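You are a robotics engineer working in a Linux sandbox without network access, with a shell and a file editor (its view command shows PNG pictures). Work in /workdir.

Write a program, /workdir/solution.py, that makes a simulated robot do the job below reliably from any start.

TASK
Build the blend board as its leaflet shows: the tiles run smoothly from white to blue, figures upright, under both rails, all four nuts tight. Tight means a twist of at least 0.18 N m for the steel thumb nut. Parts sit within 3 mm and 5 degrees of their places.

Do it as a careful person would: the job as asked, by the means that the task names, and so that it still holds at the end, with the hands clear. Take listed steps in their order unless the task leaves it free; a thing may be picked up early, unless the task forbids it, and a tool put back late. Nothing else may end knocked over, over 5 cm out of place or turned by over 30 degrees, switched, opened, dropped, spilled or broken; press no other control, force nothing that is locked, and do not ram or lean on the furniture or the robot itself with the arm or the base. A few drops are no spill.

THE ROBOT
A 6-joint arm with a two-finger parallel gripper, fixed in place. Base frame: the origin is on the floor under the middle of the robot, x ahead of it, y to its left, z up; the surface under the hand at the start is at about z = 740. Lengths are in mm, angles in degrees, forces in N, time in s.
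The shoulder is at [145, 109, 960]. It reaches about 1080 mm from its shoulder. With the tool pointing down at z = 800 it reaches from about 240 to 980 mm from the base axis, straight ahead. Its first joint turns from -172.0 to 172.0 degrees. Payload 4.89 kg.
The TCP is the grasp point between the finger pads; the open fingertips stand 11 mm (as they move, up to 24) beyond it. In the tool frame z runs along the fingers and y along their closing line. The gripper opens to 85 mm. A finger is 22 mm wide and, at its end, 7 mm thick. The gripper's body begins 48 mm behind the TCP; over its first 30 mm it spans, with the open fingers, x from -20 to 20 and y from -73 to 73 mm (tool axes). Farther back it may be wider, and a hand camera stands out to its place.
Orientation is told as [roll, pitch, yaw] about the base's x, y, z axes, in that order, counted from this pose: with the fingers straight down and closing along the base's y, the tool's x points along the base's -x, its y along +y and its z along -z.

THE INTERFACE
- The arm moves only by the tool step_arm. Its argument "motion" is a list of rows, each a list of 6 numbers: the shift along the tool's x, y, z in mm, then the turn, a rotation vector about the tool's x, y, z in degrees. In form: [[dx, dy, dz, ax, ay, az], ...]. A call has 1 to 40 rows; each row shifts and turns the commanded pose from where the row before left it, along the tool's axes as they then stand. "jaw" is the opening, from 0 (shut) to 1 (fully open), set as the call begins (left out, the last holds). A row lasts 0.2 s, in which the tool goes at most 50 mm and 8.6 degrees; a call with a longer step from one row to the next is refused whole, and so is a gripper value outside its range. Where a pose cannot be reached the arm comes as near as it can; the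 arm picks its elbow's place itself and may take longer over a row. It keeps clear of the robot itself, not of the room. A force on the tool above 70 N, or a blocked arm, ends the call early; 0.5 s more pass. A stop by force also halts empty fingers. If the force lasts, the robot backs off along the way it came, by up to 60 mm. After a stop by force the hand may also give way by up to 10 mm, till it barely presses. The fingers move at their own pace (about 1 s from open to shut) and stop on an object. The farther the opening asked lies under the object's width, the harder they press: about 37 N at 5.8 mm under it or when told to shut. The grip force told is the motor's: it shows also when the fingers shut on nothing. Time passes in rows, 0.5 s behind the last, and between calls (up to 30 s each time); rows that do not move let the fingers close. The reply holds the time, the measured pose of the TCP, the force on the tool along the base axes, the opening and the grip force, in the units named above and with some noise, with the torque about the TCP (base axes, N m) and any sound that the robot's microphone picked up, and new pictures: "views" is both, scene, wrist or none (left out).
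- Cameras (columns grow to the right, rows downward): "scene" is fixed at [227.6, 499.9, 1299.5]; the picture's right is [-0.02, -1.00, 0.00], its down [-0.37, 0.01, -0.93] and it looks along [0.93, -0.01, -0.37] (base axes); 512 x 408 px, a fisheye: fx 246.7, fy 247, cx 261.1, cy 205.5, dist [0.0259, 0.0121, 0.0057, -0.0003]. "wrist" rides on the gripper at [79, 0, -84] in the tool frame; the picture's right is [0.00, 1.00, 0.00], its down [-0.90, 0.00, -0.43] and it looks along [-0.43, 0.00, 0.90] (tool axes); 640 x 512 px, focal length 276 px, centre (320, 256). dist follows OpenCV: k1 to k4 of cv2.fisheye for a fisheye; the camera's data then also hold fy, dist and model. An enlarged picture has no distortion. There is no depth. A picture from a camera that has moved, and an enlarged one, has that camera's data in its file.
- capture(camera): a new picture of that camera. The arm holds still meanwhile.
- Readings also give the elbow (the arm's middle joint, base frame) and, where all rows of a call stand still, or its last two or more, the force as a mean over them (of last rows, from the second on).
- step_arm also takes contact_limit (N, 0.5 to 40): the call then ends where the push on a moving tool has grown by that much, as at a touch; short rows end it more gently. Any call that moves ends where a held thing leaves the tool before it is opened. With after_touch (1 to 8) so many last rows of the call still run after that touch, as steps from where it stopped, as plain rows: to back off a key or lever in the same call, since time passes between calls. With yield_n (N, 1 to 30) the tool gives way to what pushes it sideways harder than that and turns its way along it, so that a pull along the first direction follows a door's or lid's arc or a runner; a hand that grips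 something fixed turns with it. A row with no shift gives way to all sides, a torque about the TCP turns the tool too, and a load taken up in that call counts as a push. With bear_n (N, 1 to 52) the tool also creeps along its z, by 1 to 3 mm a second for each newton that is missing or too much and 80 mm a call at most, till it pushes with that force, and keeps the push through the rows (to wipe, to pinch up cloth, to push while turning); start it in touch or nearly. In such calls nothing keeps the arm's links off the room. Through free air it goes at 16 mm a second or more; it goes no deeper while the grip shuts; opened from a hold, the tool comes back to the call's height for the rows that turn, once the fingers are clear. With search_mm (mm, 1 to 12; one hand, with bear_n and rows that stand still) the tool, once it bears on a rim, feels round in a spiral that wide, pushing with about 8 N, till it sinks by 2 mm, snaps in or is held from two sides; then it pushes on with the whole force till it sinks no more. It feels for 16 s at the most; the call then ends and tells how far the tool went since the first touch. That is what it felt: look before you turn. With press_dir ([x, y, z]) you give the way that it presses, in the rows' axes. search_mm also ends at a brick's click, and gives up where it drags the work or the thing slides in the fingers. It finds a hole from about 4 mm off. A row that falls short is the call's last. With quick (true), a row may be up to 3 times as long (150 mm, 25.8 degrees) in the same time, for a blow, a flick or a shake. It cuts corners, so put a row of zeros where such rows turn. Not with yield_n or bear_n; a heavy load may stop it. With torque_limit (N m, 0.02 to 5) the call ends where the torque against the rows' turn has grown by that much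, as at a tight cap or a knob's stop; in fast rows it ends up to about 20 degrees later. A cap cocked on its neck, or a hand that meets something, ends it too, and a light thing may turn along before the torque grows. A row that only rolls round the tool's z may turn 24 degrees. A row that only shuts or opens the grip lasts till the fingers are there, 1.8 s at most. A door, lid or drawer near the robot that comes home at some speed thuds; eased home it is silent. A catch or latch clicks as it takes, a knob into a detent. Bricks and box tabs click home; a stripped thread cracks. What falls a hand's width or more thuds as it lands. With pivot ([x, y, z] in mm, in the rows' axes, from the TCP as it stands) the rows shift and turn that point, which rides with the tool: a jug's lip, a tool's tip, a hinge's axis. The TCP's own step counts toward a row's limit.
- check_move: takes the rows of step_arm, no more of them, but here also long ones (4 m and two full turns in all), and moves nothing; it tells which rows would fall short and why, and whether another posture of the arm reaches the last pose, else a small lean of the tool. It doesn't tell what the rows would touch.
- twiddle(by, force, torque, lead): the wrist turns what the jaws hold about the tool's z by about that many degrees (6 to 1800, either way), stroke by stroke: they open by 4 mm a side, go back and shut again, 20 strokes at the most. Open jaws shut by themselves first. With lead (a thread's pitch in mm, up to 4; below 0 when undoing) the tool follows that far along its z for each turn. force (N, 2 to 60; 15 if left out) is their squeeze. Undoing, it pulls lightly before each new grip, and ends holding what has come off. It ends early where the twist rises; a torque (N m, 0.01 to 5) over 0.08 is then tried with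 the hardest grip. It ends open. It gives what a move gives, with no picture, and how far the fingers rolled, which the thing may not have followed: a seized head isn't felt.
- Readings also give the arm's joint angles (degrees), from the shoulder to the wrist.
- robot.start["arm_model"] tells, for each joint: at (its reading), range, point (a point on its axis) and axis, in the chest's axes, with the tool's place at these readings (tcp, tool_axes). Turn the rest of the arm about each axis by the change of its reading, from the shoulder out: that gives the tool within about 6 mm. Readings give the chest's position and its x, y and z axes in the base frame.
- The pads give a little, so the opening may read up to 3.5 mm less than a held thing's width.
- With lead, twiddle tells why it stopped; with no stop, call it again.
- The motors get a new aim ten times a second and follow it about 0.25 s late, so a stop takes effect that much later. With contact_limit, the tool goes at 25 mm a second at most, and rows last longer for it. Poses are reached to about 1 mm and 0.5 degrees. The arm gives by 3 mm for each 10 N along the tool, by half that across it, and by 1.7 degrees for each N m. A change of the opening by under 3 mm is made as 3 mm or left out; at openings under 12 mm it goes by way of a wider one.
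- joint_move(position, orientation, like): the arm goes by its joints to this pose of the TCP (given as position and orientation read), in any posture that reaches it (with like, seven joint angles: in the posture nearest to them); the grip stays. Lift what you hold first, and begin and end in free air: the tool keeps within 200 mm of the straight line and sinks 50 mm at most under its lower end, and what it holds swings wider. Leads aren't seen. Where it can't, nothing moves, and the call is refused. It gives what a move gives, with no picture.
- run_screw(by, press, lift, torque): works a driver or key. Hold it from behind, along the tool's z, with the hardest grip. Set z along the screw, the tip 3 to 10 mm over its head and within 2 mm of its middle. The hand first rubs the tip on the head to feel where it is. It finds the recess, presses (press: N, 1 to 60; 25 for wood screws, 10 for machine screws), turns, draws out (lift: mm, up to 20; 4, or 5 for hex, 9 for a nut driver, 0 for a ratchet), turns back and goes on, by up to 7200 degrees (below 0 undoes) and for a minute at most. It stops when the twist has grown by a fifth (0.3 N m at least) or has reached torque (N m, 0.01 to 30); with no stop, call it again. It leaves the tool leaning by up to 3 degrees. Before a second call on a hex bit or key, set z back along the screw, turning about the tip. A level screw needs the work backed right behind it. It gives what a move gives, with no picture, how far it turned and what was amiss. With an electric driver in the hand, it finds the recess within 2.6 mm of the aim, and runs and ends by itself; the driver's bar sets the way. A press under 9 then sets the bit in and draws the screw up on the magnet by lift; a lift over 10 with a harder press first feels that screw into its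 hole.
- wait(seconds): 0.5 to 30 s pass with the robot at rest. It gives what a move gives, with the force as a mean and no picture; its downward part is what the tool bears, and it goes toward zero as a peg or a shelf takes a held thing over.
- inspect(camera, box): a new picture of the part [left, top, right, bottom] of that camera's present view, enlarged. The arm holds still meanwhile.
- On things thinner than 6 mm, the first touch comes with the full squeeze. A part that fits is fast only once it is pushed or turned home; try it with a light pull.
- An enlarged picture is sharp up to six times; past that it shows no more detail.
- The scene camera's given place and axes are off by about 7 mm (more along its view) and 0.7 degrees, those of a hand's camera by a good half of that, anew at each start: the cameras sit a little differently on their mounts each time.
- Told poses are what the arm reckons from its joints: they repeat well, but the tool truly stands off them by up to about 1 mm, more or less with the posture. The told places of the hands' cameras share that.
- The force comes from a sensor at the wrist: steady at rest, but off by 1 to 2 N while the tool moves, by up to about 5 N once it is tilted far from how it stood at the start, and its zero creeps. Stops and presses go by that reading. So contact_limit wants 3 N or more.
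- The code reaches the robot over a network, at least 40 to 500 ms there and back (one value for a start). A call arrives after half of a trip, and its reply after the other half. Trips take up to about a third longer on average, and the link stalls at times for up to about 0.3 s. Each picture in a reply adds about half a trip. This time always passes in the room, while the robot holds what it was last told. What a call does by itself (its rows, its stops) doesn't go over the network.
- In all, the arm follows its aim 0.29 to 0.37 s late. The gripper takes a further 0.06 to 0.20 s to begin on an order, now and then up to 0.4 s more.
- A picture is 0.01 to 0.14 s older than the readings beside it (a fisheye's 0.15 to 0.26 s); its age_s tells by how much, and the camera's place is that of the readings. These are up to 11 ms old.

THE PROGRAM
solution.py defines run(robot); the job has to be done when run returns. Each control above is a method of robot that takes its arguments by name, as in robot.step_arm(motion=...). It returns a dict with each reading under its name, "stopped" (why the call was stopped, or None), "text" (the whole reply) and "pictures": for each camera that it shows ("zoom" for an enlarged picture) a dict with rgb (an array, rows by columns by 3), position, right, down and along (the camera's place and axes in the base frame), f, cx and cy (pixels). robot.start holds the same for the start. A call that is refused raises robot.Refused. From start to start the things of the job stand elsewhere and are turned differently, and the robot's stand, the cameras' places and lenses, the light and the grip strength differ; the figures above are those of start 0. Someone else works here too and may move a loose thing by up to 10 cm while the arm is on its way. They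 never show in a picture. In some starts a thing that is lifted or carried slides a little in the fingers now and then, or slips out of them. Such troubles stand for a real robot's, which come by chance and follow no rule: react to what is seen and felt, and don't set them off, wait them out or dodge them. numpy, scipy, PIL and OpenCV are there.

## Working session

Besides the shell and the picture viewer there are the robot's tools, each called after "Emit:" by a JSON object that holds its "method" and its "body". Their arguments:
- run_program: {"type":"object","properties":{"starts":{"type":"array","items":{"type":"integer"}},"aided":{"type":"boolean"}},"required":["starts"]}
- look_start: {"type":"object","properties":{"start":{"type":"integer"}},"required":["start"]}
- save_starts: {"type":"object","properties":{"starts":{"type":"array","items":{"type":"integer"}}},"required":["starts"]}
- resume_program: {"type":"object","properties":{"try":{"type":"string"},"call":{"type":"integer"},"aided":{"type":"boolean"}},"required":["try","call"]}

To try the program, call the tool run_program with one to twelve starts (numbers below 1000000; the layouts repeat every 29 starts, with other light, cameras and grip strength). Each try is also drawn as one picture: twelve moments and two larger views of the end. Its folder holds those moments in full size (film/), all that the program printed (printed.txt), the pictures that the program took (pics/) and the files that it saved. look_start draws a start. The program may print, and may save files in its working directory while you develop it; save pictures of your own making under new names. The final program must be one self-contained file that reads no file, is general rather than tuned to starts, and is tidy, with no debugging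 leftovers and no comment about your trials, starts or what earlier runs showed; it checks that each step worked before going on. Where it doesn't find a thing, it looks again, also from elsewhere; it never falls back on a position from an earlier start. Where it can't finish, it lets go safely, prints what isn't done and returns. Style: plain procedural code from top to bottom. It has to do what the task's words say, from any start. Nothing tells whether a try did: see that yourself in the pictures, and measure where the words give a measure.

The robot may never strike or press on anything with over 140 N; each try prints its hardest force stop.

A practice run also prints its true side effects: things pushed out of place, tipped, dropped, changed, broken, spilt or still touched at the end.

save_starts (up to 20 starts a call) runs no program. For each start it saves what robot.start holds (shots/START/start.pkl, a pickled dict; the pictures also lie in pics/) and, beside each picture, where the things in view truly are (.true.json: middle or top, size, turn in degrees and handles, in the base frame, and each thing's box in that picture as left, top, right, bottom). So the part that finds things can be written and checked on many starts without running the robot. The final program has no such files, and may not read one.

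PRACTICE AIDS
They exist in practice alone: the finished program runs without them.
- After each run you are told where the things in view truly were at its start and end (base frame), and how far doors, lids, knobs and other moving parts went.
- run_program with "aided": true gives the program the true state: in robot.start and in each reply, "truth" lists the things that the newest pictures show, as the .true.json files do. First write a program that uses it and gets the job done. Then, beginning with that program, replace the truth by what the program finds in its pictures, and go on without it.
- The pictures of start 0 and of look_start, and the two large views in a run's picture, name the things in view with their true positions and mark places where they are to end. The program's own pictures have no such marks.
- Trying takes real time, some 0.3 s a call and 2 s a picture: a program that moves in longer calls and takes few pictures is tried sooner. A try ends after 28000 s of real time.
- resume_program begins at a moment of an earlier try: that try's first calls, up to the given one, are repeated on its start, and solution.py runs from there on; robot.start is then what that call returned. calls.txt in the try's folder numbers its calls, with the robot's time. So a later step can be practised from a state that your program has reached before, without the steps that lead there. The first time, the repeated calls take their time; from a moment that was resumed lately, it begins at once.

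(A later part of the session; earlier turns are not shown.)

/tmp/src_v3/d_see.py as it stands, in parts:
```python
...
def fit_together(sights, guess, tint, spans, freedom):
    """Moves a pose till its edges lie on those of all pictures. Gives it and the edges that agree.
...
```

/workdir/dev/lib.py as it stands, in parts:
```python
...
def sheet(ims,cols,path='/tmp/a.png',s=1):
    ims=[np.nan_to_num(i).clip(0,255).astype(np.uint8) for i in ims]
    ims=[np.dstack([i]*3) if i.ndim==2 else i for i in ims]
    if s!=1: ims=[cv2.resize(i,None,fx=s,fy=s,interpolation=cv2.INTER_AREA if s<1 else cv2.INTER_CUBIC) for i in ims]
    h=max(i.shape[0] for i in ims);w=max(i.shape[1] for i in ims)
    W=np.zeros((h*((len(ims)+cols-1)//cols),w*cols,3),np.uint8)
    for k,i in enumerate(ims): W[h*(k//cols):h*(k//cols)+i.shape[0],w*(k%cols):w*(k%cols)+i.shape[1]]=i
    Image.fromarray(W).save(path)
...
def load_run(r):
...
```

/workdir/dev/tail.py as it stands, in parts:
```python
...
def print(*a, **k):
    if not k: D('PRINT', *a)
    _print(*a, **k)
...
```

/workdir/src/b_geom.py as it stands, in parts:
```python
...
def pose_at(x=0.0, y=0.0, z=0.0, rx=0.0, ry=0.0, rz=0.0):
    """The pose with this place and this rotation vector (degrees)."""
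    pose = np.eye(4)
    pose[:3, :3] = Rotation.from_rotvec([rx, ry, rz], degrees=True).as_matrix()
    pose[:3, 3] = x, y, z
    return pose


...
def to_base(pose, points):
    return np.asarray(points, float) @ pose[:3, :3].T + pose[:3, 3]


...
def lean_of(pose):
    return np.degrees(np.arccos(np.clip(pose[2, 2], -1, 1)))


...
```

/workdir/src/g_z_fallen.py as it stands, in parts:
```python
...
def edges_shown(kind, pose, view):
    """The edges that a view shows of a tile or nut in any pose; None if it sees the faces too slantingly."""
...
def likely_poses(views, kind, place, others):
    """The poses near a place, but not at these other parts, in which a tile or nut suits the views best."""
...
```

Emit:
{"method": "run_program", "body": {"starts": [27,28,12,13,16,17], "aided": true}}

```text
start 27: the program ran to its end; ended at 1407 s after 616 calls; force stops 0; side effects: none; picture: runs/016_start27/film.png
truly, at the start (base frame, mm): blend board middle [823.0, -20.0, 772.0], turned -93.0 degrees; canvas tile middle [837.0, -270.0, 749.0], turned 171.0 degrees; canvas tile middle [630.0, -73.0, 749.0], turned 16.0 degrees; canvas tile middle [669.0, -371.0, 749.0], turned -79.0 degrees; canvas tile middle [585.0, 224.0, 749.0], turned -12.0 degrees; canvas tile middle [756.0, -365.0, 749.0], turned 129.0 degrees; canvas tile middle [952.0, 344.0, 749.0], turned 20.0 degrees; canvas tile middle [804.0, 233.0, 749.0], turned 42.0 degrees; clamp rail middle [959.0, 37.0, 745.0], turned 83.0 degrees; clamp rail middle [697.0, -85.0, 745.0], turned -91.0 degrees; steel thumb nut middle [713.0, 178.0, 747.0], turned 4.0 degrees; steel thumb nut middle [736.0, 276.0, 747.0], turned 31.0 degrees; steel thumb nut middle [597.0, -338.0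, 747.0], turned 21.0 degrees
truly, at the end (base frame, mm): blend board middle [822.0, -20.0, 772.0], turned -93.0 degrees; canvas tile middle [837.0, 121.0, 771.0], turned -93.0 degrees; canvas tile middle [834.0, 73.0, 771.0], turned -93.0 degrees; canvas tile middle [832.0, 26.0, 771.0], turned -93.0 degrees; canvas tile middle [830.0, -21.0, 771.0], turned -93.0 degrees; canvas tile middle [827.0, -67.0, 771.0], turned -93.0 degrees; canvas tile middle [824.0, -114.0, 771.0], turned -93.0 degrees; canvas tile middle [822.0, -161.0, 771.0], turned -93.0 degrees; clamp rail middle [865.0, -22.0, 785.0], turned 87.0 degrees; clamp rail middle [794.0, -19.0, 785.0], turned -93.0 degrees; steel thumb nut middle [874.0, 159.0, 803.0], turned -2.0 degrees; steel thumb nut middle [803.0, 163.0, 803.0], turned 12.0 degrees; steel thumb nut middle [784.0, -201.0, 803.0], turned 73.0 degrees; steel thumb nut middle [856.0, -204.0, 803.0], turned -18.0 degrees; blend board leaflet middle [1126.0, 51.0, 873.0], turned -90.0 degrees
lay the 5% tile: the tile is not where it was
lay the 20% tile: the tile is not in the fingers
lay the 20% tile: the tile is not in the fingers
lay the front rail: the rail is not in the fingers
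lay the front rail: the rail is not in the fingers
start nut 4: the nut is not in the fingers
start nut 4: the nut is not in the fingers
The blend board is built.

start 28: the program ran to its end; ended at 1085 s after 475 calls; force stops 0; side effects: none; picture: runs/016_start28/film.png
truly, at the start (base frame, mm): blend board middle [860.0, -63.0, 772.0], turned -91.0 degrees; canvas tile middle [951.0, -383.0, 749.0], turned 65.0 degrees; canvas tile middle [665.0, -8.0, 749.0], turned 128.0 degrees; canvas tile middle [826.0, -334.0, 749.0], turned 37.0 degrees; canvas tile middle [914.0, 278.0, 749.0], turned 58.0 degrees; canvas tile middle [695.0, -299.0, 749.0], turned -164.0 degrees; canvas tile middle [741.0, 261.0, 749.0], turned -149.0 degrees; canvas tile middle [1010.0, 268.0, 749.0], turned 99.0 degrees; clamp rail middle [991.0, -35.0, 745.0], turned 88.0 degrees; clamp rail middle [750.0, -40.0, 745.0], turned -90.0 degrees; steel thumb nut middle [599.0, 230.0, 747.0], turned 117.0 degrees; steel thumb nut middle [636.0, 120.0, 747.0], turned 50.0 degrees; steel thumb nut middle [624.0, -126.0, 747.0], turned -121.0 degrees; steel thumb nut middle [869.0, -423.0, 747.0], turned 49.0 degrees; blue pot lid middle [755.0, -486.0, 746.0], turned -90.0 degrees; teal paint pot middle [755.0, -558.0, 762.0], turned -90.0 degrees
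truly, at the end (base frame, mm): blend board middle [859.0, -63.0, 772.0], turned -91.0 degrees; canvas tile middle [868.0, 79.0, 771.0], turned -91.0 degrees; canvas tile middle [867.0, 32.0, 771.0], turned -91.0 degrees; canvas tile middle [867.0, -16.0, 771.0], turned -91.0 degrees; canvas tile middle [866.0, -63.0, 771.0], turned -91.0 degrees; canvas tile middle [865.0, -109.0, 771.0], turned -91.0 degrees; canvas tile middle [865.0, -156.0, 771.0], turned -91.0 degrees; canvas tile middle [864.0, -203.0, 771.0], turned -91.0 degrees; clamp rail middle [903.0, -64.0, 785.0], turned 89.0 degrees; clamp rail middle [831.0, -62.0, 785.0], turned -91.0 degrees; steel thumb nut middle [833.0, 120.0, 803.0], turned 107.0 degrees; steel thumb nut middle [905.0, 119.0, 803.0], turned 45.0 degrees; steel thumb nut middle [828.0, -244.0, 803.0], turned -91.0 degrees; steel thumb nut middle [900.0, -245.0, 803.0], turned 77.0 degrees; blend board leaflet middle [1156.0, -54.0, 873.0], turned -95.0 degrees
lay the 50% tile: the tile is not in the fingers
lay the 50% tile: the fingers did not get round the tile
lay the 95% tile: the tile is not in the fingers
The blend board is built.

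start 12: the program ran to its end; ended at 1379 s after 541 calls; force stops 0; side effects: none; picture: runs/016_start12/film.png
truly, at the start (base frame, mm): blend board middle [860.0, -72.0, 772.0], turned -94.0 degrees; canvas tile middle [671.0, -122.0, 749.0], turned 171.0 degrees; canvas tile middle [830.0, 224.0, 749.0], turned 105.0 degrees; canvas tile middle [912.0, -374.0, 749.0], turned -48.0 degrees; canvas tile middle [937.0, 187.0, 749.0], turned 67.0 degrees; canvas tile middle [673.0, -278.0, 749.0], turned -172.0 degrees; canvas tile middle [686.0, 268.0, 749.0], turned 111.0 degrees; canvas tile middle [905.0, 270.0, 749.0], turned -11.0 degrees; clamp rail middle [981.0, -70.0, 745.0], turned -89.0 degrees; clamp rail middle [748.0, -69.0, 745.0], turned -89.0 degrees; steel thumb nut middle [671.0, 88.0, 747.0], turned 7.0 degrees; steel thumb nut middle [632.0, -20.0, 747.0], turned 147.0 degrees; steel thumb nut middle [759.0, -359.0, 747.0], turned -13.0 degrees
truly, at the end (base frame, mm): blend board middle [860.0, -72.0, 772.0], turned -94.0 degrees; canvas tile middle [876.0, 68.0, 771.0], turned -93.0 degrees; canvas tile middle [872.0, 21.0, 771.0], turned -94.0 degrees; canvas tile middle [869.0, -25.0, 771.0], turned -94.0 degrees; canvas tile middle [866.0, -72.0, 771.0], turned -94.0 degrees; canvas tile middle [864.0, -119.0, 771.0], turned -94.0 degrees; canvas tile middle [860.0, -166.0, 771.0], turned -94.0 degrees; canvas tile middle [646.0, 148.0, 749.0], turned -116.0 degrees; clamp rail middle [981.0, -70.0, 745.0], turned -89.0 degrees; clamp rail middle [748.0, -69.0, 745.0], turned -89.0 degrees; steel thumb nut middle [671.0, 88.0, 747.0], turned 7.0 degrees; steel thumb nut middle [632.0, -20.0, 747.0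], turned 147.0 degrees; steel thumb nut middle [759.0, -359.0, 747.0], turned -13.0 degrees; steel thumb nut middle [1039.0, -195.0, 747.0], turned -4.0 degrees; blend board leaflet middle [1176.0, -30.0, 873.0], turned -91.0 degrees
lay the 20% tile: the tile is not in the fingers
lay the 35% tile: the tile is not where it was
lay the 95% tile: the tile is not in the fingers
lay the 95% tile: there is no room to grip the tile
lay the 95% tile: there is no room to grip the tile
lay the 95% tile: the tile is not in the fingers
lay the 95% tile: there is no room to grip the tile
lay the 95% tile: there is no room to grip the tile
lay the 95% tile: there is no room to grip the tile
lay the 95% tile: there is no room to grip the tile
lay the 95% tile: the tile is not in the fingers
lay the 95% tile: the tile is not in the fingers
Not done: lay the 95% tile, check the 5% tile, check the 20% tile, check the 35% tile, check the 50% tile, check the 65% tile, check the 80% tile, check the 95% tile, lay the back rail, lay the front rail, start nut 1, start nut 2, start nut 3, start nut 4.

start 13: the program ran to its end; ended at 1668 s after 634 calls; force stops 0; side effects: none; picture: runs/016_start13/film.png
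truly, at the start (base frame, mm): blend board middle [850.0, -105.0, 772.0], turned -85.0 degrees; canvas tile middle [711.0, -379.0, 749.0], turned -99.0 degrees; canvas tile middle [556.0, 136.0, 749.0], turned -175.0 degrees; canvas tile middle [644.0, -185.0, 749.0], turned -172.0 degrees; canvas tile middle [1012.0, 228.0, 749.0], turned -108.0 degrees; canvas tile middle [488.0, -294.0, 749.0], turned 117.0 degrees; canvas tile middle [847.0, 184.0, 749.0], turned -59.0 degrees; canvas tile middle [637.0, 64.0, 749.0], turned 61.0 degrees; clamp rail middle [985.0, -120.0, 745.0], turned 87.0 degrees; clamp rail middle [707.0, -133.0, 745.0], turned -89.0 degrees; steel thumb nut middle [698.0, 237.0, 747.0], turned -54.0 degrees; steel thumb nut middle [614.0, -115.0, 747.0], turned -38.0 degrees; steel thumb nut middle [829.0, -432.0, 747.0], turned -131.0 degrees; steel thumb nut middle [1017.0, -426.0, 747.0], turned 130.0 degrees
truly, at the end (base frame, mm): blend board middle [849.0, -105.0, 772.0], turned -85.0 degrees; canvas tile middle [844.0, 36.0, 771.0], turned -85.0 degrees; canvas tile middle [847.0, -11.0, 771.0], turned -85.0 degrees; canvas tile middle [852.0, -57.0, 771.0], turned -85.0 degrees; canvas tile middle [856.0, -104.0, 771.0], turned -85.0 degrees; canvas tile middle [860.0, -151.0, 771.0], turned -85.0 degrees; canvas tile middle [864.0, -198.0, 771.0], turned -85.0 degrees; canvas tile middle [869.0, -245.0, 771.0], turned -85.0 degrees; clamp rail middle [892.0, -100.0, 785.0], turned 95.0 degrees; clamp rail middle [820.0, -107.0, 785.0], turned -85.0 degrees; steel thumb nut middle [876.0, 80.0, 803.0], turned -40.0 degrees; steel thumb nut middle [804.0, 74.0, 803.0], turned -9.0 degrees; steel thumb nut middle [909.0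, -282.0, 803.0], turned -74.0 degrees; steel thumb nut middle [837.0, -289.0, 803.0], turned -42.0 degrees; blend board leaflet middle [1129.0, -110.0, 873.0], turned -90.0 degrees
lay the 20% tile: the tile is not in the fingers
lay the 65% tile: the tile is not in the fingers
lay the 65% tile: the tile is not in the fingers
lay the 65% tile: the tile is not in the fingers
start nut 1: the fingers did not get round the nut
start nut 2: the nut is not in the fingers
start nut 4: the nut is not in the fingers
The blend board is built.

start 16: the program ran to its end; ended at 1600 s after 691 calls; force stops 0; side effects: none; picture: runs/016_start16/film.png
truly, at the start (base frame, mm): blend board middle [847.0, -19.0, 772.0], turned -90.0 degrees; canvas tile middle [751.0, -320.0, 749.0], turned -130.0 degrees; canvas tile middle [1036.0, 95.0, 749.0], turned -9.0 degrees; canvas tile middle [604.0, -219.0, 749.0], turned 127.0 degrees; canvas tile middle [679.0, 292.0, 749.0], turned -1.0 degrees; canvas tile middle [1016.0, -283.0, 749.0], turned -71.0 degrees; canvas tile middle [858.0, 246.0, 749.0], turned 160.0 degrees; canvas tile middle [1025.0, 294.0, 749.0], turned -108.0 degrees; clamp rail middle [974.0, -30.0, 745.0], turned -92.0 degrees; clamp rail middle [750.0, -13.0, 745.0], turned -90.0 degrees; steel thumb nut middle [738.0, 227.0, 747.0], turned -23.0 degrees; steel thumb nut middle [935.0, 298.0, 747.0], turned 28.0 degrees; steel thumb nut middle [658.0, -118.0, 747.0], turned -63.0 degrees; steel thumb nut middle [885.0, -323.0, 747.0], turned -101.0 degrees
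truly, at the end (base frame, mm): blend board middle [846.0, -19.0, 772.0], turned -90.0 degrees; canvas tile middle [854.0, 122.0, 771.0], turned -90.0 degrees; canvas tile middle [854.0, 75.0, 771.0], turned -91.0 degrees; canvas tile middle [853.0, 28.0, 771.0], turned -90.0 degrees; canvas tile middle [853.0, -18.0, 771.0], turned -91.0 degrees; canvas tile middle [853.0, -66.0, 771.0], turned -90.0 degrees; canvas tile middle [852.0, -112.0, 771.0], turned -91.0 degrees; canvas tile middle [852.0, -159.0, 771.0], turned -90.0 degrees; clamp rail middle [890.0, -19.0, 785.0], turned -91.0 degrees; clamp rail middle [818.0, -18.0, 785.0], turned -90.0 degrees; steel thumb nut middle [819.0, 164.0, 803.0], turned -9.0 degrees; steel thumb nut middle [891.0, 163.0, 803.0], turned 15.0 degrees; steel thumb nut middle [816.0, -200.0, 803.0], turned -45.0 degrees; steel thumb nut middle [888.0, -201.0, 803.0], turned -73.0 degrees; blend board leaflet middle [1179.0, -10.0, 873.0], turned -90.0 degrees
lay the 5% tile: the tile is not in the fingers
lay the 35% tile: the tile is not in the fingers
lay the 65% tile: the tile is not in the fingers
lay the 65% tile: the tile is not in the fingers
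lay the 95% tile: the tile is not in the fingers
lay the 95% tile: the fingers did not get round the tile
lay the front rail: the rail is not in the fingers
lay the front rail: the rail is not in the fingers
start nut 1: the nut is not in the fingers
start nut 1: the nut is not in the fingers
The blend board is built.

start 17: the program ran to its end; ended at 1115 s after 447 calls; force stops 0; side effects: none; picture: runs/016_start17/film.png
truly, at the start (base frame, mm): blend board middle [658.0, -137.0, 772.0], turned -93.0 degrees; canvas tile middle [523.0, -431.0, 749.0], turned 93.0 degrees; canvas tile middle [455.0, -18.0, 749.0], turned -65.0 degrees; canvas tile middle [791.0, -502.0, 749.0], turned 139.0 degrees; canvas tile middle [679.0, 178.0, 749.0], turned 154.0 degrees; canvas tile middle [666.0, -456.0, 749.0], turned -50.0 degrees; canvas tile middle [900.0, 72.0, 749.0], turned -23.0 degrees; canvas tile middle [340.0, 106.0, 749.0], turned 167.0 degrees; clamp rail middle [778.0, -142.0, 745.0], turned -91.0 degrees; clamp rail middle [550.0, -160.0, 745.0], turned -90.0 degrees; steel thumb nut middle [461.0, 91.0, 747.0], turned -32.0 degrees; steel thumb nut middle [666.0, 97.0, 747.0], turned 3.0 degrees; steel thumb nut middle [490.0, -207.0, 747.0], turned 131.0 degrees; steel thumb nut middle [598.0, -442.0, 747.0], turned -89.0 degrees
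truly, at the end (base frame, mm): blend board middle [658.0, -137.0, 772.0], turned -93.0 degrees; canvas tile middle [671.0, 4.0, 771.0], turned -93.0 degrees; canvas tile middle [669.0, -43.0, 771.0], turned -93.0 degrees; canvas tile middle [666.0, -90.0, 771.0], turned -93.0 degrees; canvas tile middle [664.0, -137.0, 771.0], turned -93.0 degrees; canvas tile middle [662.0, -184.0, 771.0], turned -93.0 degrees; canvas tile middle [660.0, -231.0, 771.0], turned -93.0 degrees; canvas tile middle [658.0, -278.0, 771.0], turned -93.0 degrees; clamp rail middle [700.0, -139.0, 785.0], turned -93.0 degrees; clamp rail middle [629.0, -136.0, 785.0], turned -93.0 degrees; steel thumb nut middle [637.0, 46.0, 803.0], turned -19.0 degrees; steel thumb nut middle [709.0, 43.0, 803.0], turned 94.0 degrees; steel thumb nut middle [620.0, -317.0, 803.0], turned 172.0 degrees; steel thumb nut middle [692.0, -321.0, 803.0], turned -47.0 degrees; blend board leaflet middle [946.0, -228.0, 873.0], turned -98.0 degrees
lay the 50% tile: the tile is not in the fingers
lay the 65% tile: the tile is not in the fingers
The blend board is built.
```

```bash
cd /workdir; awk '/take tile 95/{f=1} f' runs/016_start12/log.txt | grep -v "figure\|sight\| grip \[" | sed 's/\(fallen [0-9] \[[0-9.]* [0-9.]*\)[^]]*\] \(\[[0-9]* [0-9]*\).*/\1 \2/' | cut -c1-130 | head -70
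```

```text
261/527 take tile 95 [-344 16.4 -4.40] tilt 0.00 lean 0.00 0.00 w 54 det 0 gap 86 [19.6 37.8]
268/542  shut 54
270/544 INJECT tile
271/547 TEXT heard: thud
271/547 PRINT lay the 95% tile: the tile is not in the fingers
274/553  changed [[157 -162 84] [203 -177 -135] [346 23.4 0.27] [352 -360 391]]
282/574  fallen 4 [0.36 0.22 [24 75
286/599  drag [1.00 0.06 0.00] [0.66 -0.44 -11.4 -0.00 -0.20 -0.15] [0.00 -0.40 0.60]
287/600 PRINT lay the 95% tile: there is no room to grip the tile
290/607  changed [[157 -0.43 98] [261 67 268]]
298/628  fallen 4 [0.22 0.20 [74 75
302/652  drag [0.95 0.32 0.00] [0.89 -0.51 -12.7 -0.00 -0.20 -0.44] [0.00 -0.10 0.60]
303/654 PRINT lay the 95% tile: there is no room to grip the tile
306/661  changed [[269 -168 410] [345 -299 436] [366 12.9 478] [379 -252 444]]
306/661  fallen 0 [] []
306/661  fallen 0 [] []
306/661  fallen 0 [] []
318/686  fallen 6 [0.23 0.20 [74 75
327/714  scan tile 0.96 [-344 16.5] 95 True
329/718 take tile 95 [-344 16.2 -4.40] tilt 0.00 lean 0.00 0.00 w 54 det 0 gap 87 [19.8 37.9]
336/733  shut 54
338/735 INJECT tile
339/740 PRINT lay the 95% tile: the tile is not in the fingers
342/746  changed [[-227 -183 7.37] [-70 -341 16.7] [277 115 108] [310 73 270]]
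354/771  fallen 6 [0.42 0.42 [89 90
359/801  drag [0.95 0.32 0.00] [4.19 -25.2 -16.7 -0.10 0.20 -0.07] [-0.50 0.50 0.60]
360/802 PRINT lay the 95% tile: there is no room to grip the tile
363/809  changed [[19.2 -189 45.4] [27.8 -136 -37.1] [212 28.0 100] [320 148 -79]]
375/834  fallen 6 [0.18 0.21 [74 73
388/874  fallen 6 [0.20 0.19 [11 26
397/912  fallen 4 [0.20 0.24 [74 75
410/950  fallen 6 [0.49 0.49 [89 90
415/983  drag [0.95 0.32 0.00] [4.49 -24.7 -15.8 -0.00 -0.20 -0.07] [-0.40 0.50 2.50]
416/984 PRINT lay the 95% tile: there is no room to grip the tile
419/991  changed [[135 -60 93] [172 3.81 -67] [556 313 316] [642 362 378]]
427/1012  fallen 4 [0.23 0.19 [75 74
440/1049  fallen 6 [0.22 0.19 [73 86
440/1049  fallen 0 [] []
453/1089  fallen 6 [0.47 0.46 [89 90
457/1118  drag [1.00 0.06 0.00] [0.94 0.31 -11.2 0.40 -0.00 -0.28] [-0.50 0.50 0.80]
458/1119 PRINT lay the 95% tile: there is no room to grip the tile
461/1126  changed [[-84 -174 34.2] [-60 -198 -12.8] [59 -123 -36.4] [88 -89 -36.9]]
473/1150  fallen 6 [0.16 0.19 [74 75
486/1194  fallen 6 [0.52 0.51 [88 91
491/1229  drag [-0.83 -0.55 0.00] [-7.35 21.9 2.99 -0.30 -0.40 0.26] [2.90 -0.10 7.80]
492/1230 PRINT lay the 95% tile: there is no room to grip the tile
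495/1237  changed [[-211 -222 13.0] [147 -23.5 -19.4] [180 -233 203] [325 83 220]]
507/1262  fallen 6 [0.70 0.67 [0 0
509/1282 take tile 95 [-237 7.47 -22.9] tilt 180 lean 142 37.9 w 44.0 det 2 gap 7.75 [66 120]
512/1294  shut 43.6
514/1297 INJECT tile
515/1300 PRINT lay the 95% tile: the tile is not in the fingers
518/1306  changed [[-231 -249 -25.6] [90 -126 -37.2] [166 -50 0.63] [343 79 271]]
530/1331  fallen 6 [0.70 0.69 [0 0
532/1350 take tile 95 [-263 -43.1 -23.2] tilt 180 lean 142 37.8 w 54 det 2 gap 46.3 [121 39.8]
535/1363  shut 54
537/1366 INJECT tile
538/1372 PRINT lay the 95% tile: the tile is not in the fingers
541/1378 PRINT Not done: lay the 95% tile, check the 5% tile, check the 20% tile, check the 35% tile, check the 50% tile, check th
541/1378 END real 1490 cpu 219
```

```bash
cd /workdir && cat > dev/show.py <<'E'
exec(open('dev/lib.py').read())
ims=[]
for a in sys.argv[1:]:
    r,ns=a.split(':');R=load_run(r)
    for n in ns.split(','): ims.append(R.view(int(n)).rgb)
sheet(ims,4,s=.42)
E
python3 dev/show.py 016_start12:278,282,346,350,354,410,486,507; for s in 27 28 13 16 17; do echo == $s; grep -A12 "INJECT\|not in the fing" runs/016_start$s/log.txt | grep "fallen\|take\|missed\|drag\|floor" | sed 's/\(fallen [0-9] \[[0-9.]* [0-9.]*\)[^]]*\] \(\[[0-9]* [0-9]*\).*/\1 \2/; s/ lean [0-9.]*//; s/None //; s/gap \([0-9.]*\).*/g\1/; s/\/[0-9]* / /; s/\.[0-9]* / /g' | cut -c1-90; done
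```

```text
== 27
129  fallen 6 [0 0 [0 0
131 take tile 20 [52 -182 -5.32] tilt 0 0 w 54 det 0 g21.4
152  fallen 6 [0 0 [6 6
154 take tile 20 [-15 -65 18.1] tilt 6 6 w 54 det 0 g7.82
387  fallen rail 4 397 -0 [57 -114 -16.7]
389 take rail [57 -114 -11.7] tilt 0 0 w 26 det 0 g13.4
392  floor -0 [0 0 0.60]
403 take rail [60 -195 -12.4] tilt 0 0 w 26 det 0 g80
408  floor 0 [0 0 0.20]
422  fallen rail 4 397 0 [56 -194 -17.4]
424 take rail [56 -194 -12.4] tilt 0 0 w 26 det 0 g79
427  floor 0 [0 0 0.20]
438 take rail [60 -195 -12.4] tilt 0 0 w 26 det 0 g80
443  floor 0 [-0 0 0.10]
569  fallen 6 [0 0 [0 0
571 take nut [315 -200 -8.26] tilt 0 0 w 26 det 0 g128
592  fallen 6 [0 0 [0 0
594 take nut [257 -128 -8.31] tilt 0 0 w 26 det 0 g40.1
== 28
161  fallen 0 [] []
169  fallen 4 [0 0 [0 0
171 take tile 50 [-340 42 -4.97] tilt 0 0 w 54 det 0 g26.1
174  missed [0 0 -0 -0 0 -0.20] [0 0 1.70]
191  fallen 6 [0 0 [0 0
193 take tile 50 [-298 15 -4.99] tilt 0 0 w 54 det 0 g32.2
297  fallen 6 [0 0 [0 0
299 take tile 95 [-58 -202 -5.01] tilt 0 0 w 54 det 0 g27.8
== 13
109  fallen 6 [0 0 [7 7
111 take tile 20 [-61 -0 20.0] tilt 7 7 w 54 det 0 g4.74
230  fallen 6 [0 0 [0 0
232 take tile 65 [127 -300 -4.89] tilt 0 0 w 54 det 0 g78
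253  fallen 6 [0 0 [0 0
255 take tile 65 [88 -162 5.22] tilt 0 0 w 54 det 0 g7.21
279  fallen 6 [0 0 [0 0
281 take tile 65 [46 0 16.9] tilt 0 0 w 54 det 0 g2.98
487  fallen 6 [0 0 [1 1
489 take nut [274 -24 -7.70] tilt 0 0 w 26 det 0 g31.2
510 take nut [-11 -242 -7.92] tilt 0 0 w 26 det 0 g115
574  fallen 6 [0 0 [1 179
576 take nut [194 -88 -23.0] tilt 180 37 w 26 det 2 g5.13
600  fallen 6 [0 0 [90 90
602 take nut [217 -135 -10.6] tilt 91 34 w 26 det 1 g4.62
614 take nut [240 -135 -7.92] tilt 0 0 w 26 det 0 g36.4
== 16
78  fallen 6 [0 0 [0 0
80 take tile 5 [-22 -7 21.1] tilt 0 0 w 54 det 0 g7.25
176  fallen 6 [0 0 [4 4
178 take tile 35 [-47 1 19.3] tilt 4 4 w 54 det 0 g2.67
256  fallen 6 [0 0 [0 0
258 take tile 65 [248 -49 -5.51] tilt 0 0 w 54 det 0 g23.8
279  fallen 6 [0 0 [0 0
281 take tile 65 [102 -30 20.8] tilt 0 0 w 54 det 0 g6.94
349  fallen 2 [0 0 [23 23
351 take tile 95 [-280 95 2.33] tilt 23 23 w 54 det 0 g6.96
354  missed [0 -0 0 -0 -0 0.26] [0 2 -0.60]
371  fallen 6 [0 0 [39 38
371  fallen 0 [] []
371  fallen 0 [] []
380  fallen 4 [0 0 [43 45
473  fallen rail 4 397 0 [-4 -104 -17.3]
475 take rail [-4 -104 -12.3] tilt 0 0 w 26 det 0 g3.70
478  floor -0 [-0 -0 0.60]
492  fallen rail 4 397 -0 [-0 -263 -17.8]
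494 take rail [-0 -263 -12.8] tilt 0 0 w 26 det 0 g75
497  floor 0 [-0 -0 0.50]
508 take rail [-0 -285 -12.9] tilt 0 0 w 26 det 0 g79
513  floor -0 [-0 0 0.70]
557  fallen 6 [0 0 [71 70
557  fallen 0 [] []
557  fallen 0 [] []
566  fallen 4 [0 0 [1 1
568 take nut [-315 79 -8.25] tilt 0 8 w 26 det 1 g67
589  fallen 6 [0 0 [0 0
591 take nut [-163 -131 -7.91] tilt 0 0 w 26 det 0 g38.8
611 take nut [305 32 -8.10] tilt 0 0 w 26 det 0 g52
== 17
159  fallen 6 [0 0 [6 6
161 take tile 50 [0 -0 19.4] tilt 5 5 w 54 det 0 g4.35
211  fallen 6 [0 0 [0 0
213 take tile 65 [-24 -4 34.7] tilt 0 0 w 54 det 0 g6.87
```

View /tmp/a.png

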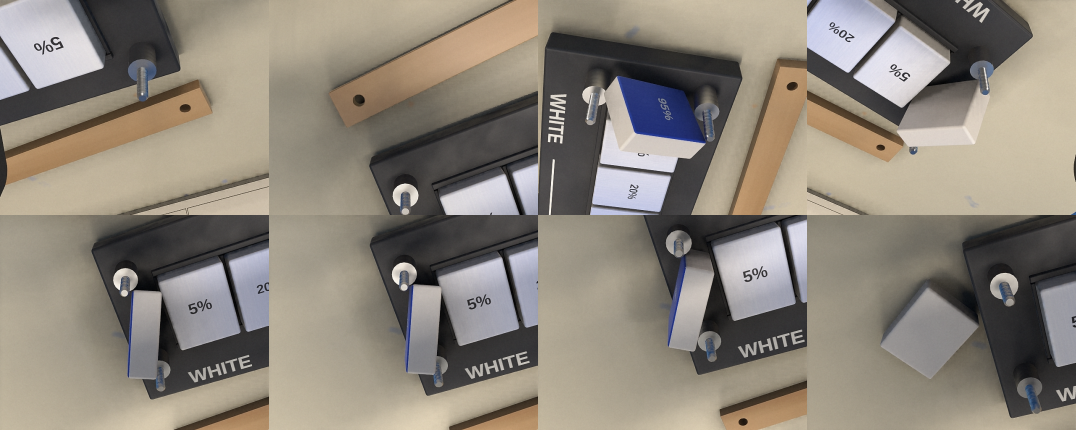

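```bash
cd /workdir && cat > dev/cases2.py <<'E'
exec(open('dev/lib.py').read())
import re
def cases(pat):
  C=[]
  for r in sorted(glob.glob('runs/'+pat)):
    R=load_run(r);kind='tile'
    for l in R.lines:
        if ' take ' in l: kind=l.split()[2]
        m=re.match(r'(\d+)/\d+  fallen (\d) ',l)
        if m and int(m[2])>1:
            n=int(m[1]);ns=[k for k in sorted(R.pic) if k<=n][-int(m[2]):];views=[R.view(k) for k in ns]
            A=np.zeros((3,3));b=np.zeros(3)
            for v in views:
                d=v.camera[:3,:3]@np.r_[(np.array(v.rgb.shape[1::-1])/2-v.centre)/v.f,1];d/=np.linalg.norm(d);P=np.eye(3)-np.outer(d,d);A+=P;b+=P@v.camera[:3,3]
            p=np.linalg.solve(A,b)
            T=[t for k in ns for t in R.log[k-1][2].get('truth',[]) if kind in t['name']]
            C.append(SimpleNamespace(R=R,n=n,kind=kind,views=views,p=pose_at(*p),T=T))
  return C
E
cat > dev/t14.py <<'E'
exec(open('dev/cases2.py').read())
for c in cases(sys.argv[1])[int(sys.argv[2])::2]:
    if c.kind!='tile': continue
    B=c.R.job.board
    others=[SimpleNamespace(pose=pose_at(*t['centre'])@pose_at(z=9)) for t in c.T if t['tilt']==0 and abs(t['centre'][2]-771)<1 and np.linalg.norm(t['centre'][:2]-c.p[:2,3])>20]
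    fits=[]
    for g in likely_poses(c.views,c.kind,c.p,others):
        S=[(v,edges_shown(c.kind,g,v)) for v in c.views];S=[s for s in S if s[1] is not None]
        if len(S)<2: continue
        p,a=fit_together(S,g,None,(3.,2.,1.5,1.5),(5,5,5,10,10,10));E=np.vstack([e for _,e in S])
        sides=[(a[:,3:5]@d>.7).sum()/((E[:,3:5]@d>.7).sum()+25) for d in ([1,0],[0,1],[-1,0],[0,-1])]
        mid=to_base(p,[0,0,-9]);t=min(c.T,key=lambda t:np.linalg.norm(mid-t['centre']),default=None)
        fits.append((round(len(a)/(len(E)+100),2),round(float(min(sides)),2),len(S),int(lean_of(p)),t and t['tilt'],t and int(np.linalg.norm(mid-t['centre']))))
    print(c.R.dir[-2:],c.n,max(fits),max([f for f in fits if f[5] is None or f[5]>4],default=''),flush=True)
E
(python3 dev/t14.py '016*' 0 > /tmp/o1 & python3 dev/t14.py '016*' 1 > /tmp/o2; wait; cat /tmp/o1 /tmp/o2 | sort | tr -d ',')
```

```text
12 103 (0.68 0.5 6 0 0 1) 
12 282 (0.26 0.13 4 30 0 96) (0.26 0.13 4 30 0 96)
12 298 (0.41 0.15 2 40 0 86) (0.41 0.15 2 40 0 86)
12 318 (0.33 0.31 4 59 0 47) (0.33 0.31 4 59 0 47)
12 354 (0.42 0.23 4 90 90 2) (0.19 0.13 4 76 90 5)
12 375 (0.25 0.17 5 59 90 42) (0.25 0.17 5 59 90 42)
12 388 (0.27 0.12 6 19 0 9) (0.27 0.12 6 19 0 9)
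12 397 (0.4 0.22 2 48 0 85) (0.4 0.22 2 48 0 85)
12 410 (0.48 0.37 4 90 90 2) 
12 427 (0.23 0.14 4 74 0 123) (0.23 0.14 4 74 0 123)
12 440 (0.25 0.17 4 76 0 77) (0.25 0.17 4 76 0 77)
12 453 (0.46 0.35 4 90 90 2) (0.36 0.07 4 87 90 6)
12 473 (0.29 0.04 6 10 0 6) (0.29 0.04 6 10 0 6)
12 486 (0.49 0.27 4 88 90 1) (0.2 0.15 5 75 90 5)
12 507 (0.72 0.58 6 0 180 1) 
12 530 (0.7 0.62 6 0 180 2) 
13 109 (0.57 0.39 6 7 8 1) 
13 230 (0.67 0.64 6 0 0 1) 
13 253 (0.67 0.44 6 0 0 1) 
13 279 (0.59 0.55 6 0 0 1) 
16 176 (0.58 0.5 6 4 5 1) 
16 256 (0.63 0.55 6 0 0 1) 
16 279 (0.62 0.53 6 0 0 1) 
16 349 (0.6 0.55 2 24 24 1) 
16 371 (0.27 0.14 6 32 0 12) (0.27 0.14 6 32 0 12)
16 380 (0.2 0.12 3 61 0 96) (0.2 0.12 3 61 0 96)
16 78 (0.69 0.54 6 0 0 1) 
17 159 (0.56 0.52 6 5 6 1) 
17 211 (0.59 0.47 6 0 0 0) 
27 129 (0.58 0.39 6 0 0 1) 
27 152 (0.6 0.5 6 6 6 1) 
28 169 (0.59 0.52 4 0 0 1) 
28 191 (0.61 0.53 6 0 0 1) 
28 297 (0.63 0.57 6 0 0 1) 
```

```bash
cd /workdir && cat > dev/lg.sh <<'E'
#!/bin/bash
# lg.sh run from to
awk -F/ -v a=$2 -v b=$3 '$1>=a && $1<=b' /workdir/runs/$1/log.txt | sed 's/\(fallen [0-9] \[[0-9.]* [0-9.]*\)[^]]*\] \(\[[0-9]* [0-9]*\).*/\1 \2/' | cut -c1-150
E
chmod +x dev/lg.sh; dev/lg.sh 016_start16 325 402; dev/lg.sh 016_start28 150 180;  dev/lg.sh 016_start13 455 490; python3 dev/show.py 016_start16:347,349,363,371 016_start28:163,169,183,191
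```

```text
325/725  laid [0.15 -0.44 0.46 -0.00 0.35 0.00] [0.90 0.50 -0.10]
328/730  refine [-0.06 -0.50 -0.09 0.03] 470
329/730  SEAT [-0.13 -0.39 0.64 -0.05 -0.87 0.02]
332/736 take tile 95 [-313 169 -4.05] tilt 0.00 lean 32.0 32.0 w 44.0 det 1 gap 29.5 [26.8 17.0]
336/743  sight [0.97 0.96] dz 0.27 miss 0.30
339/751  shut 43.6
341/753 INJECT tile
342/757 PRINT lay the 95% tile: the tile is not in the fingers
345/762  changed [[-208 -291 125] [306 -332 424] [428 -574 487]]
349/770  fallen 2 [0.54 0.57 [23 23
349/770  figure 0.94 95
351/778 take tile 95 [-280 95 2.33] tilt 23.9 lean 0.00 23.9 w 54 det 0 gap 6.96 [-78 38.3]
354/790  shut 46.4
354/790  missed [0.54 -0.62 0.91 -0.03 -0.02 0.26] [0.30 2.10 -0.60]
356/794 PRINT lay the 95% tile: the fingers did not get round the tile
359/800  changed [[-186 -270 41.8] [348 -556 469] [425 184 443]]
371/825  fallen 6 [0.29 0.23 [39 38
371/825  fallen 0 [] []
371/825  fallen 0 [] []
380/861  fallen 4 [0.19 0.20 [43 45
383/875  scan tile 0.95 [-265 -1.19] 95 True
385/879 take tile 95 [-266 -0.84 -4.05] tilt 0.00 lean 0.00 0.00 w 54 det 0 gap 30.9 [-92 95]
389/886  sight [0.97 0.96] dz -0.51 miss 0.10
392/894  shut 54
395/902  board [-0.08 0.54 0.23 0.00] 233 116
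398/907  refine [-0.02 0.16 0.02 -0.03] 277
399/907  grip [-0.20 -0.35 -0.37 0.19 -0.40 -0.26] 1.00 1
152/299  sight [0.95 0.95] dz -0.42 miss 0.02
155/308  shut 54
157/310 INJECT tile
158/314 PRINT lay the 50% tile: the tile is not in the fingers
161/319  changed [[508 -667 460]]
161/319  fallen 0 [] []
169/340  fallen 4 [0.53 0.56 [0 0
169/340  figure 0.98 50
171/358 take tile 50 [-340 42.8 -4.97] tilt 0.00 lean 0.00 0.00 w 54 det 0 gap 26.1 [-45.9 26.7]
174/370  shut 46.0
174/370  missed [0.11 0.27 -0.60 -0.20 0.30 -0.20] [0.00 0.80 1.70]
176/374 PRINT lay the 50% tile: the fingers did not get round the tile
179/380  changed [[-208 -311 28.1]]
458/1111  grip [0.43 0.40 -0.20 -0.00 0.34 0.00] 1.00 1
458/1111  nut [0 0] 1.27 [0.53 0.01 -8.75 0.10 0.49 0.20] [-0.50 -0.40 -0.10]
459/1142  twiddle None 360 4 37.8
462/1149 take nut None [324 -58 -7.77] tilt 0.00 lean 0.00 0.00 w 26.0 det 0 gap 73 [-1.43 44.5]
466/1157  sight [0.69 0.85] dz -0.37 miss 0.15
469/1167  shut 26.1
471/1169 INJECT nut
472/1173 PRINT start nut 2: the nut is not in the fingers
475/1180  changed [[-237 270 -25.9] [-142 320 -57] [315 168 399]]
487/1209  fallen 6 [0.70 0.71 [1 1
489/1218 take nut None [274 -24.8 -7.70] tilt 0.00 lean 0.00 0.00 w 26.0 det 0 gap 31.2 [1.65 43.8]
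```

View /tmp/a.png

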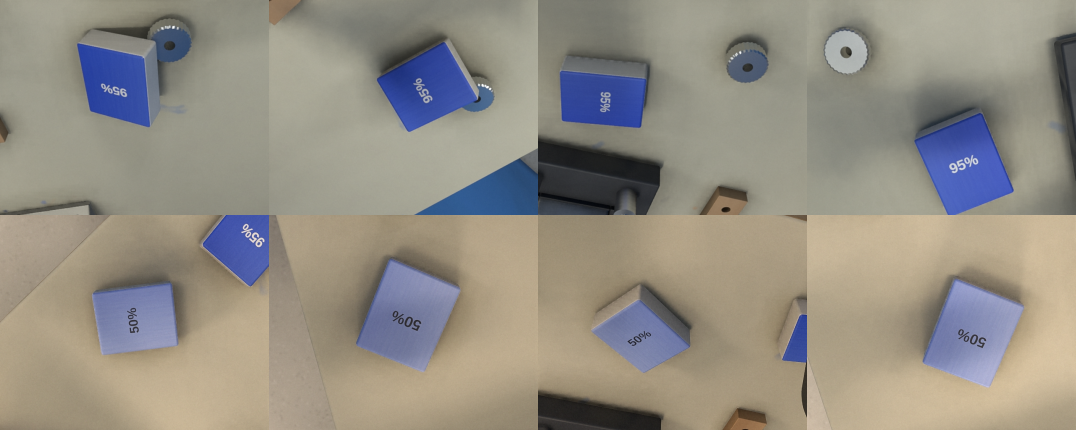

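```bash
cd /workdir && grep -B4 -A8 " missed" runs/016_start13/log.txt | cut -c1-140; grep -h SEAT runs/016*/log.txt | tr -d '[]' | awk '{n++; if($3=="None")k++; else for(i=3;i<=8;i++){a=$i<0?-$i:$i; if(a>m[i])m[i]=a}} END{print n,k,m[3],m[4],m[5],m[6],m[7],m[8]}'; grep -h "tight travel\|STOP\|TEXT" runs/016*/log.txt | cut -d' ' -f2- | cut -c1-100 | sort | uniq -c;  grep -h "put down" runs/016*/log.txt | cut -d']' -f2- | tr '\n' ';'
```

```text
420/1027  rail [0 0] 1.68 [0.27 0.44 0.02] 0.78 [0.70 0.30 0.80]
425/1040 take nut None [-355 -127 -7.48] tilt 0.00 lean 0.00 0.00 w 26.0 det 0 gap 117 [-2.28 249]
429/1047  sight [0.71 0.79] dz 0.46 miss 0.23
432/1057  shut 17.9
432/1057  missed [-0.30 0.20 -0.37 0.00 0.00 0.07] [0.20 0.40 0.20]
434/1062 PRINT start nut 1: the fingers did not get round the nut
438/1068  scan nut 0.76 [-288 -110] None True
440/1073 take nut None [-289 -110 -7.48] tilt 0.00 lean 0.00 0.00 w 26.0 det 0 gap 53 [4.09 247]
444/1080  sight [0.67 0.83] dz 0.26 miss 0.17
447/1090  shut 25.4
450/1097  board [-0.31 0.11 0.25 -0.01] 179 73
452/1099  refine [0.34 0.10 0.03 0.02] 365
453/1099  grip [0.10 -0.10 -0.29 0.00 0.45 0.00] 1.00 1
76  0.75 0.92 0.75 0.54 0.98 0.22
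      4 TEXT heard: thud
 7.90 3.80 [0.60 -0.10 0.90]; 24.1 0.30 [0.60 0.40 -1.70]; 37.9 -0.20 [0.20 1.00 -2.50]; 52 0.91 [-0.80 0.00 -2.20]; 56 0.16 [-1.80 0.90 -4.00]; 15.9 0.20 [-0.40 0.40 3.20]; 0.04 0.73 [-0.80 -0.20 -0.10]; 0.20 -0.10 [0.20 -0.30 1.10]; 15.9 -0.20 [0.60 -1.30 0.50]; 0.30 0.18 [-0.50 1.10 2.40]; 0.23 0.39 [0.30 0.00 -0.10]; 15.9 -0.10 [0.60 -1.50 0.20]; 15.8 0.00 [-0.60 0.90 2.30];
```

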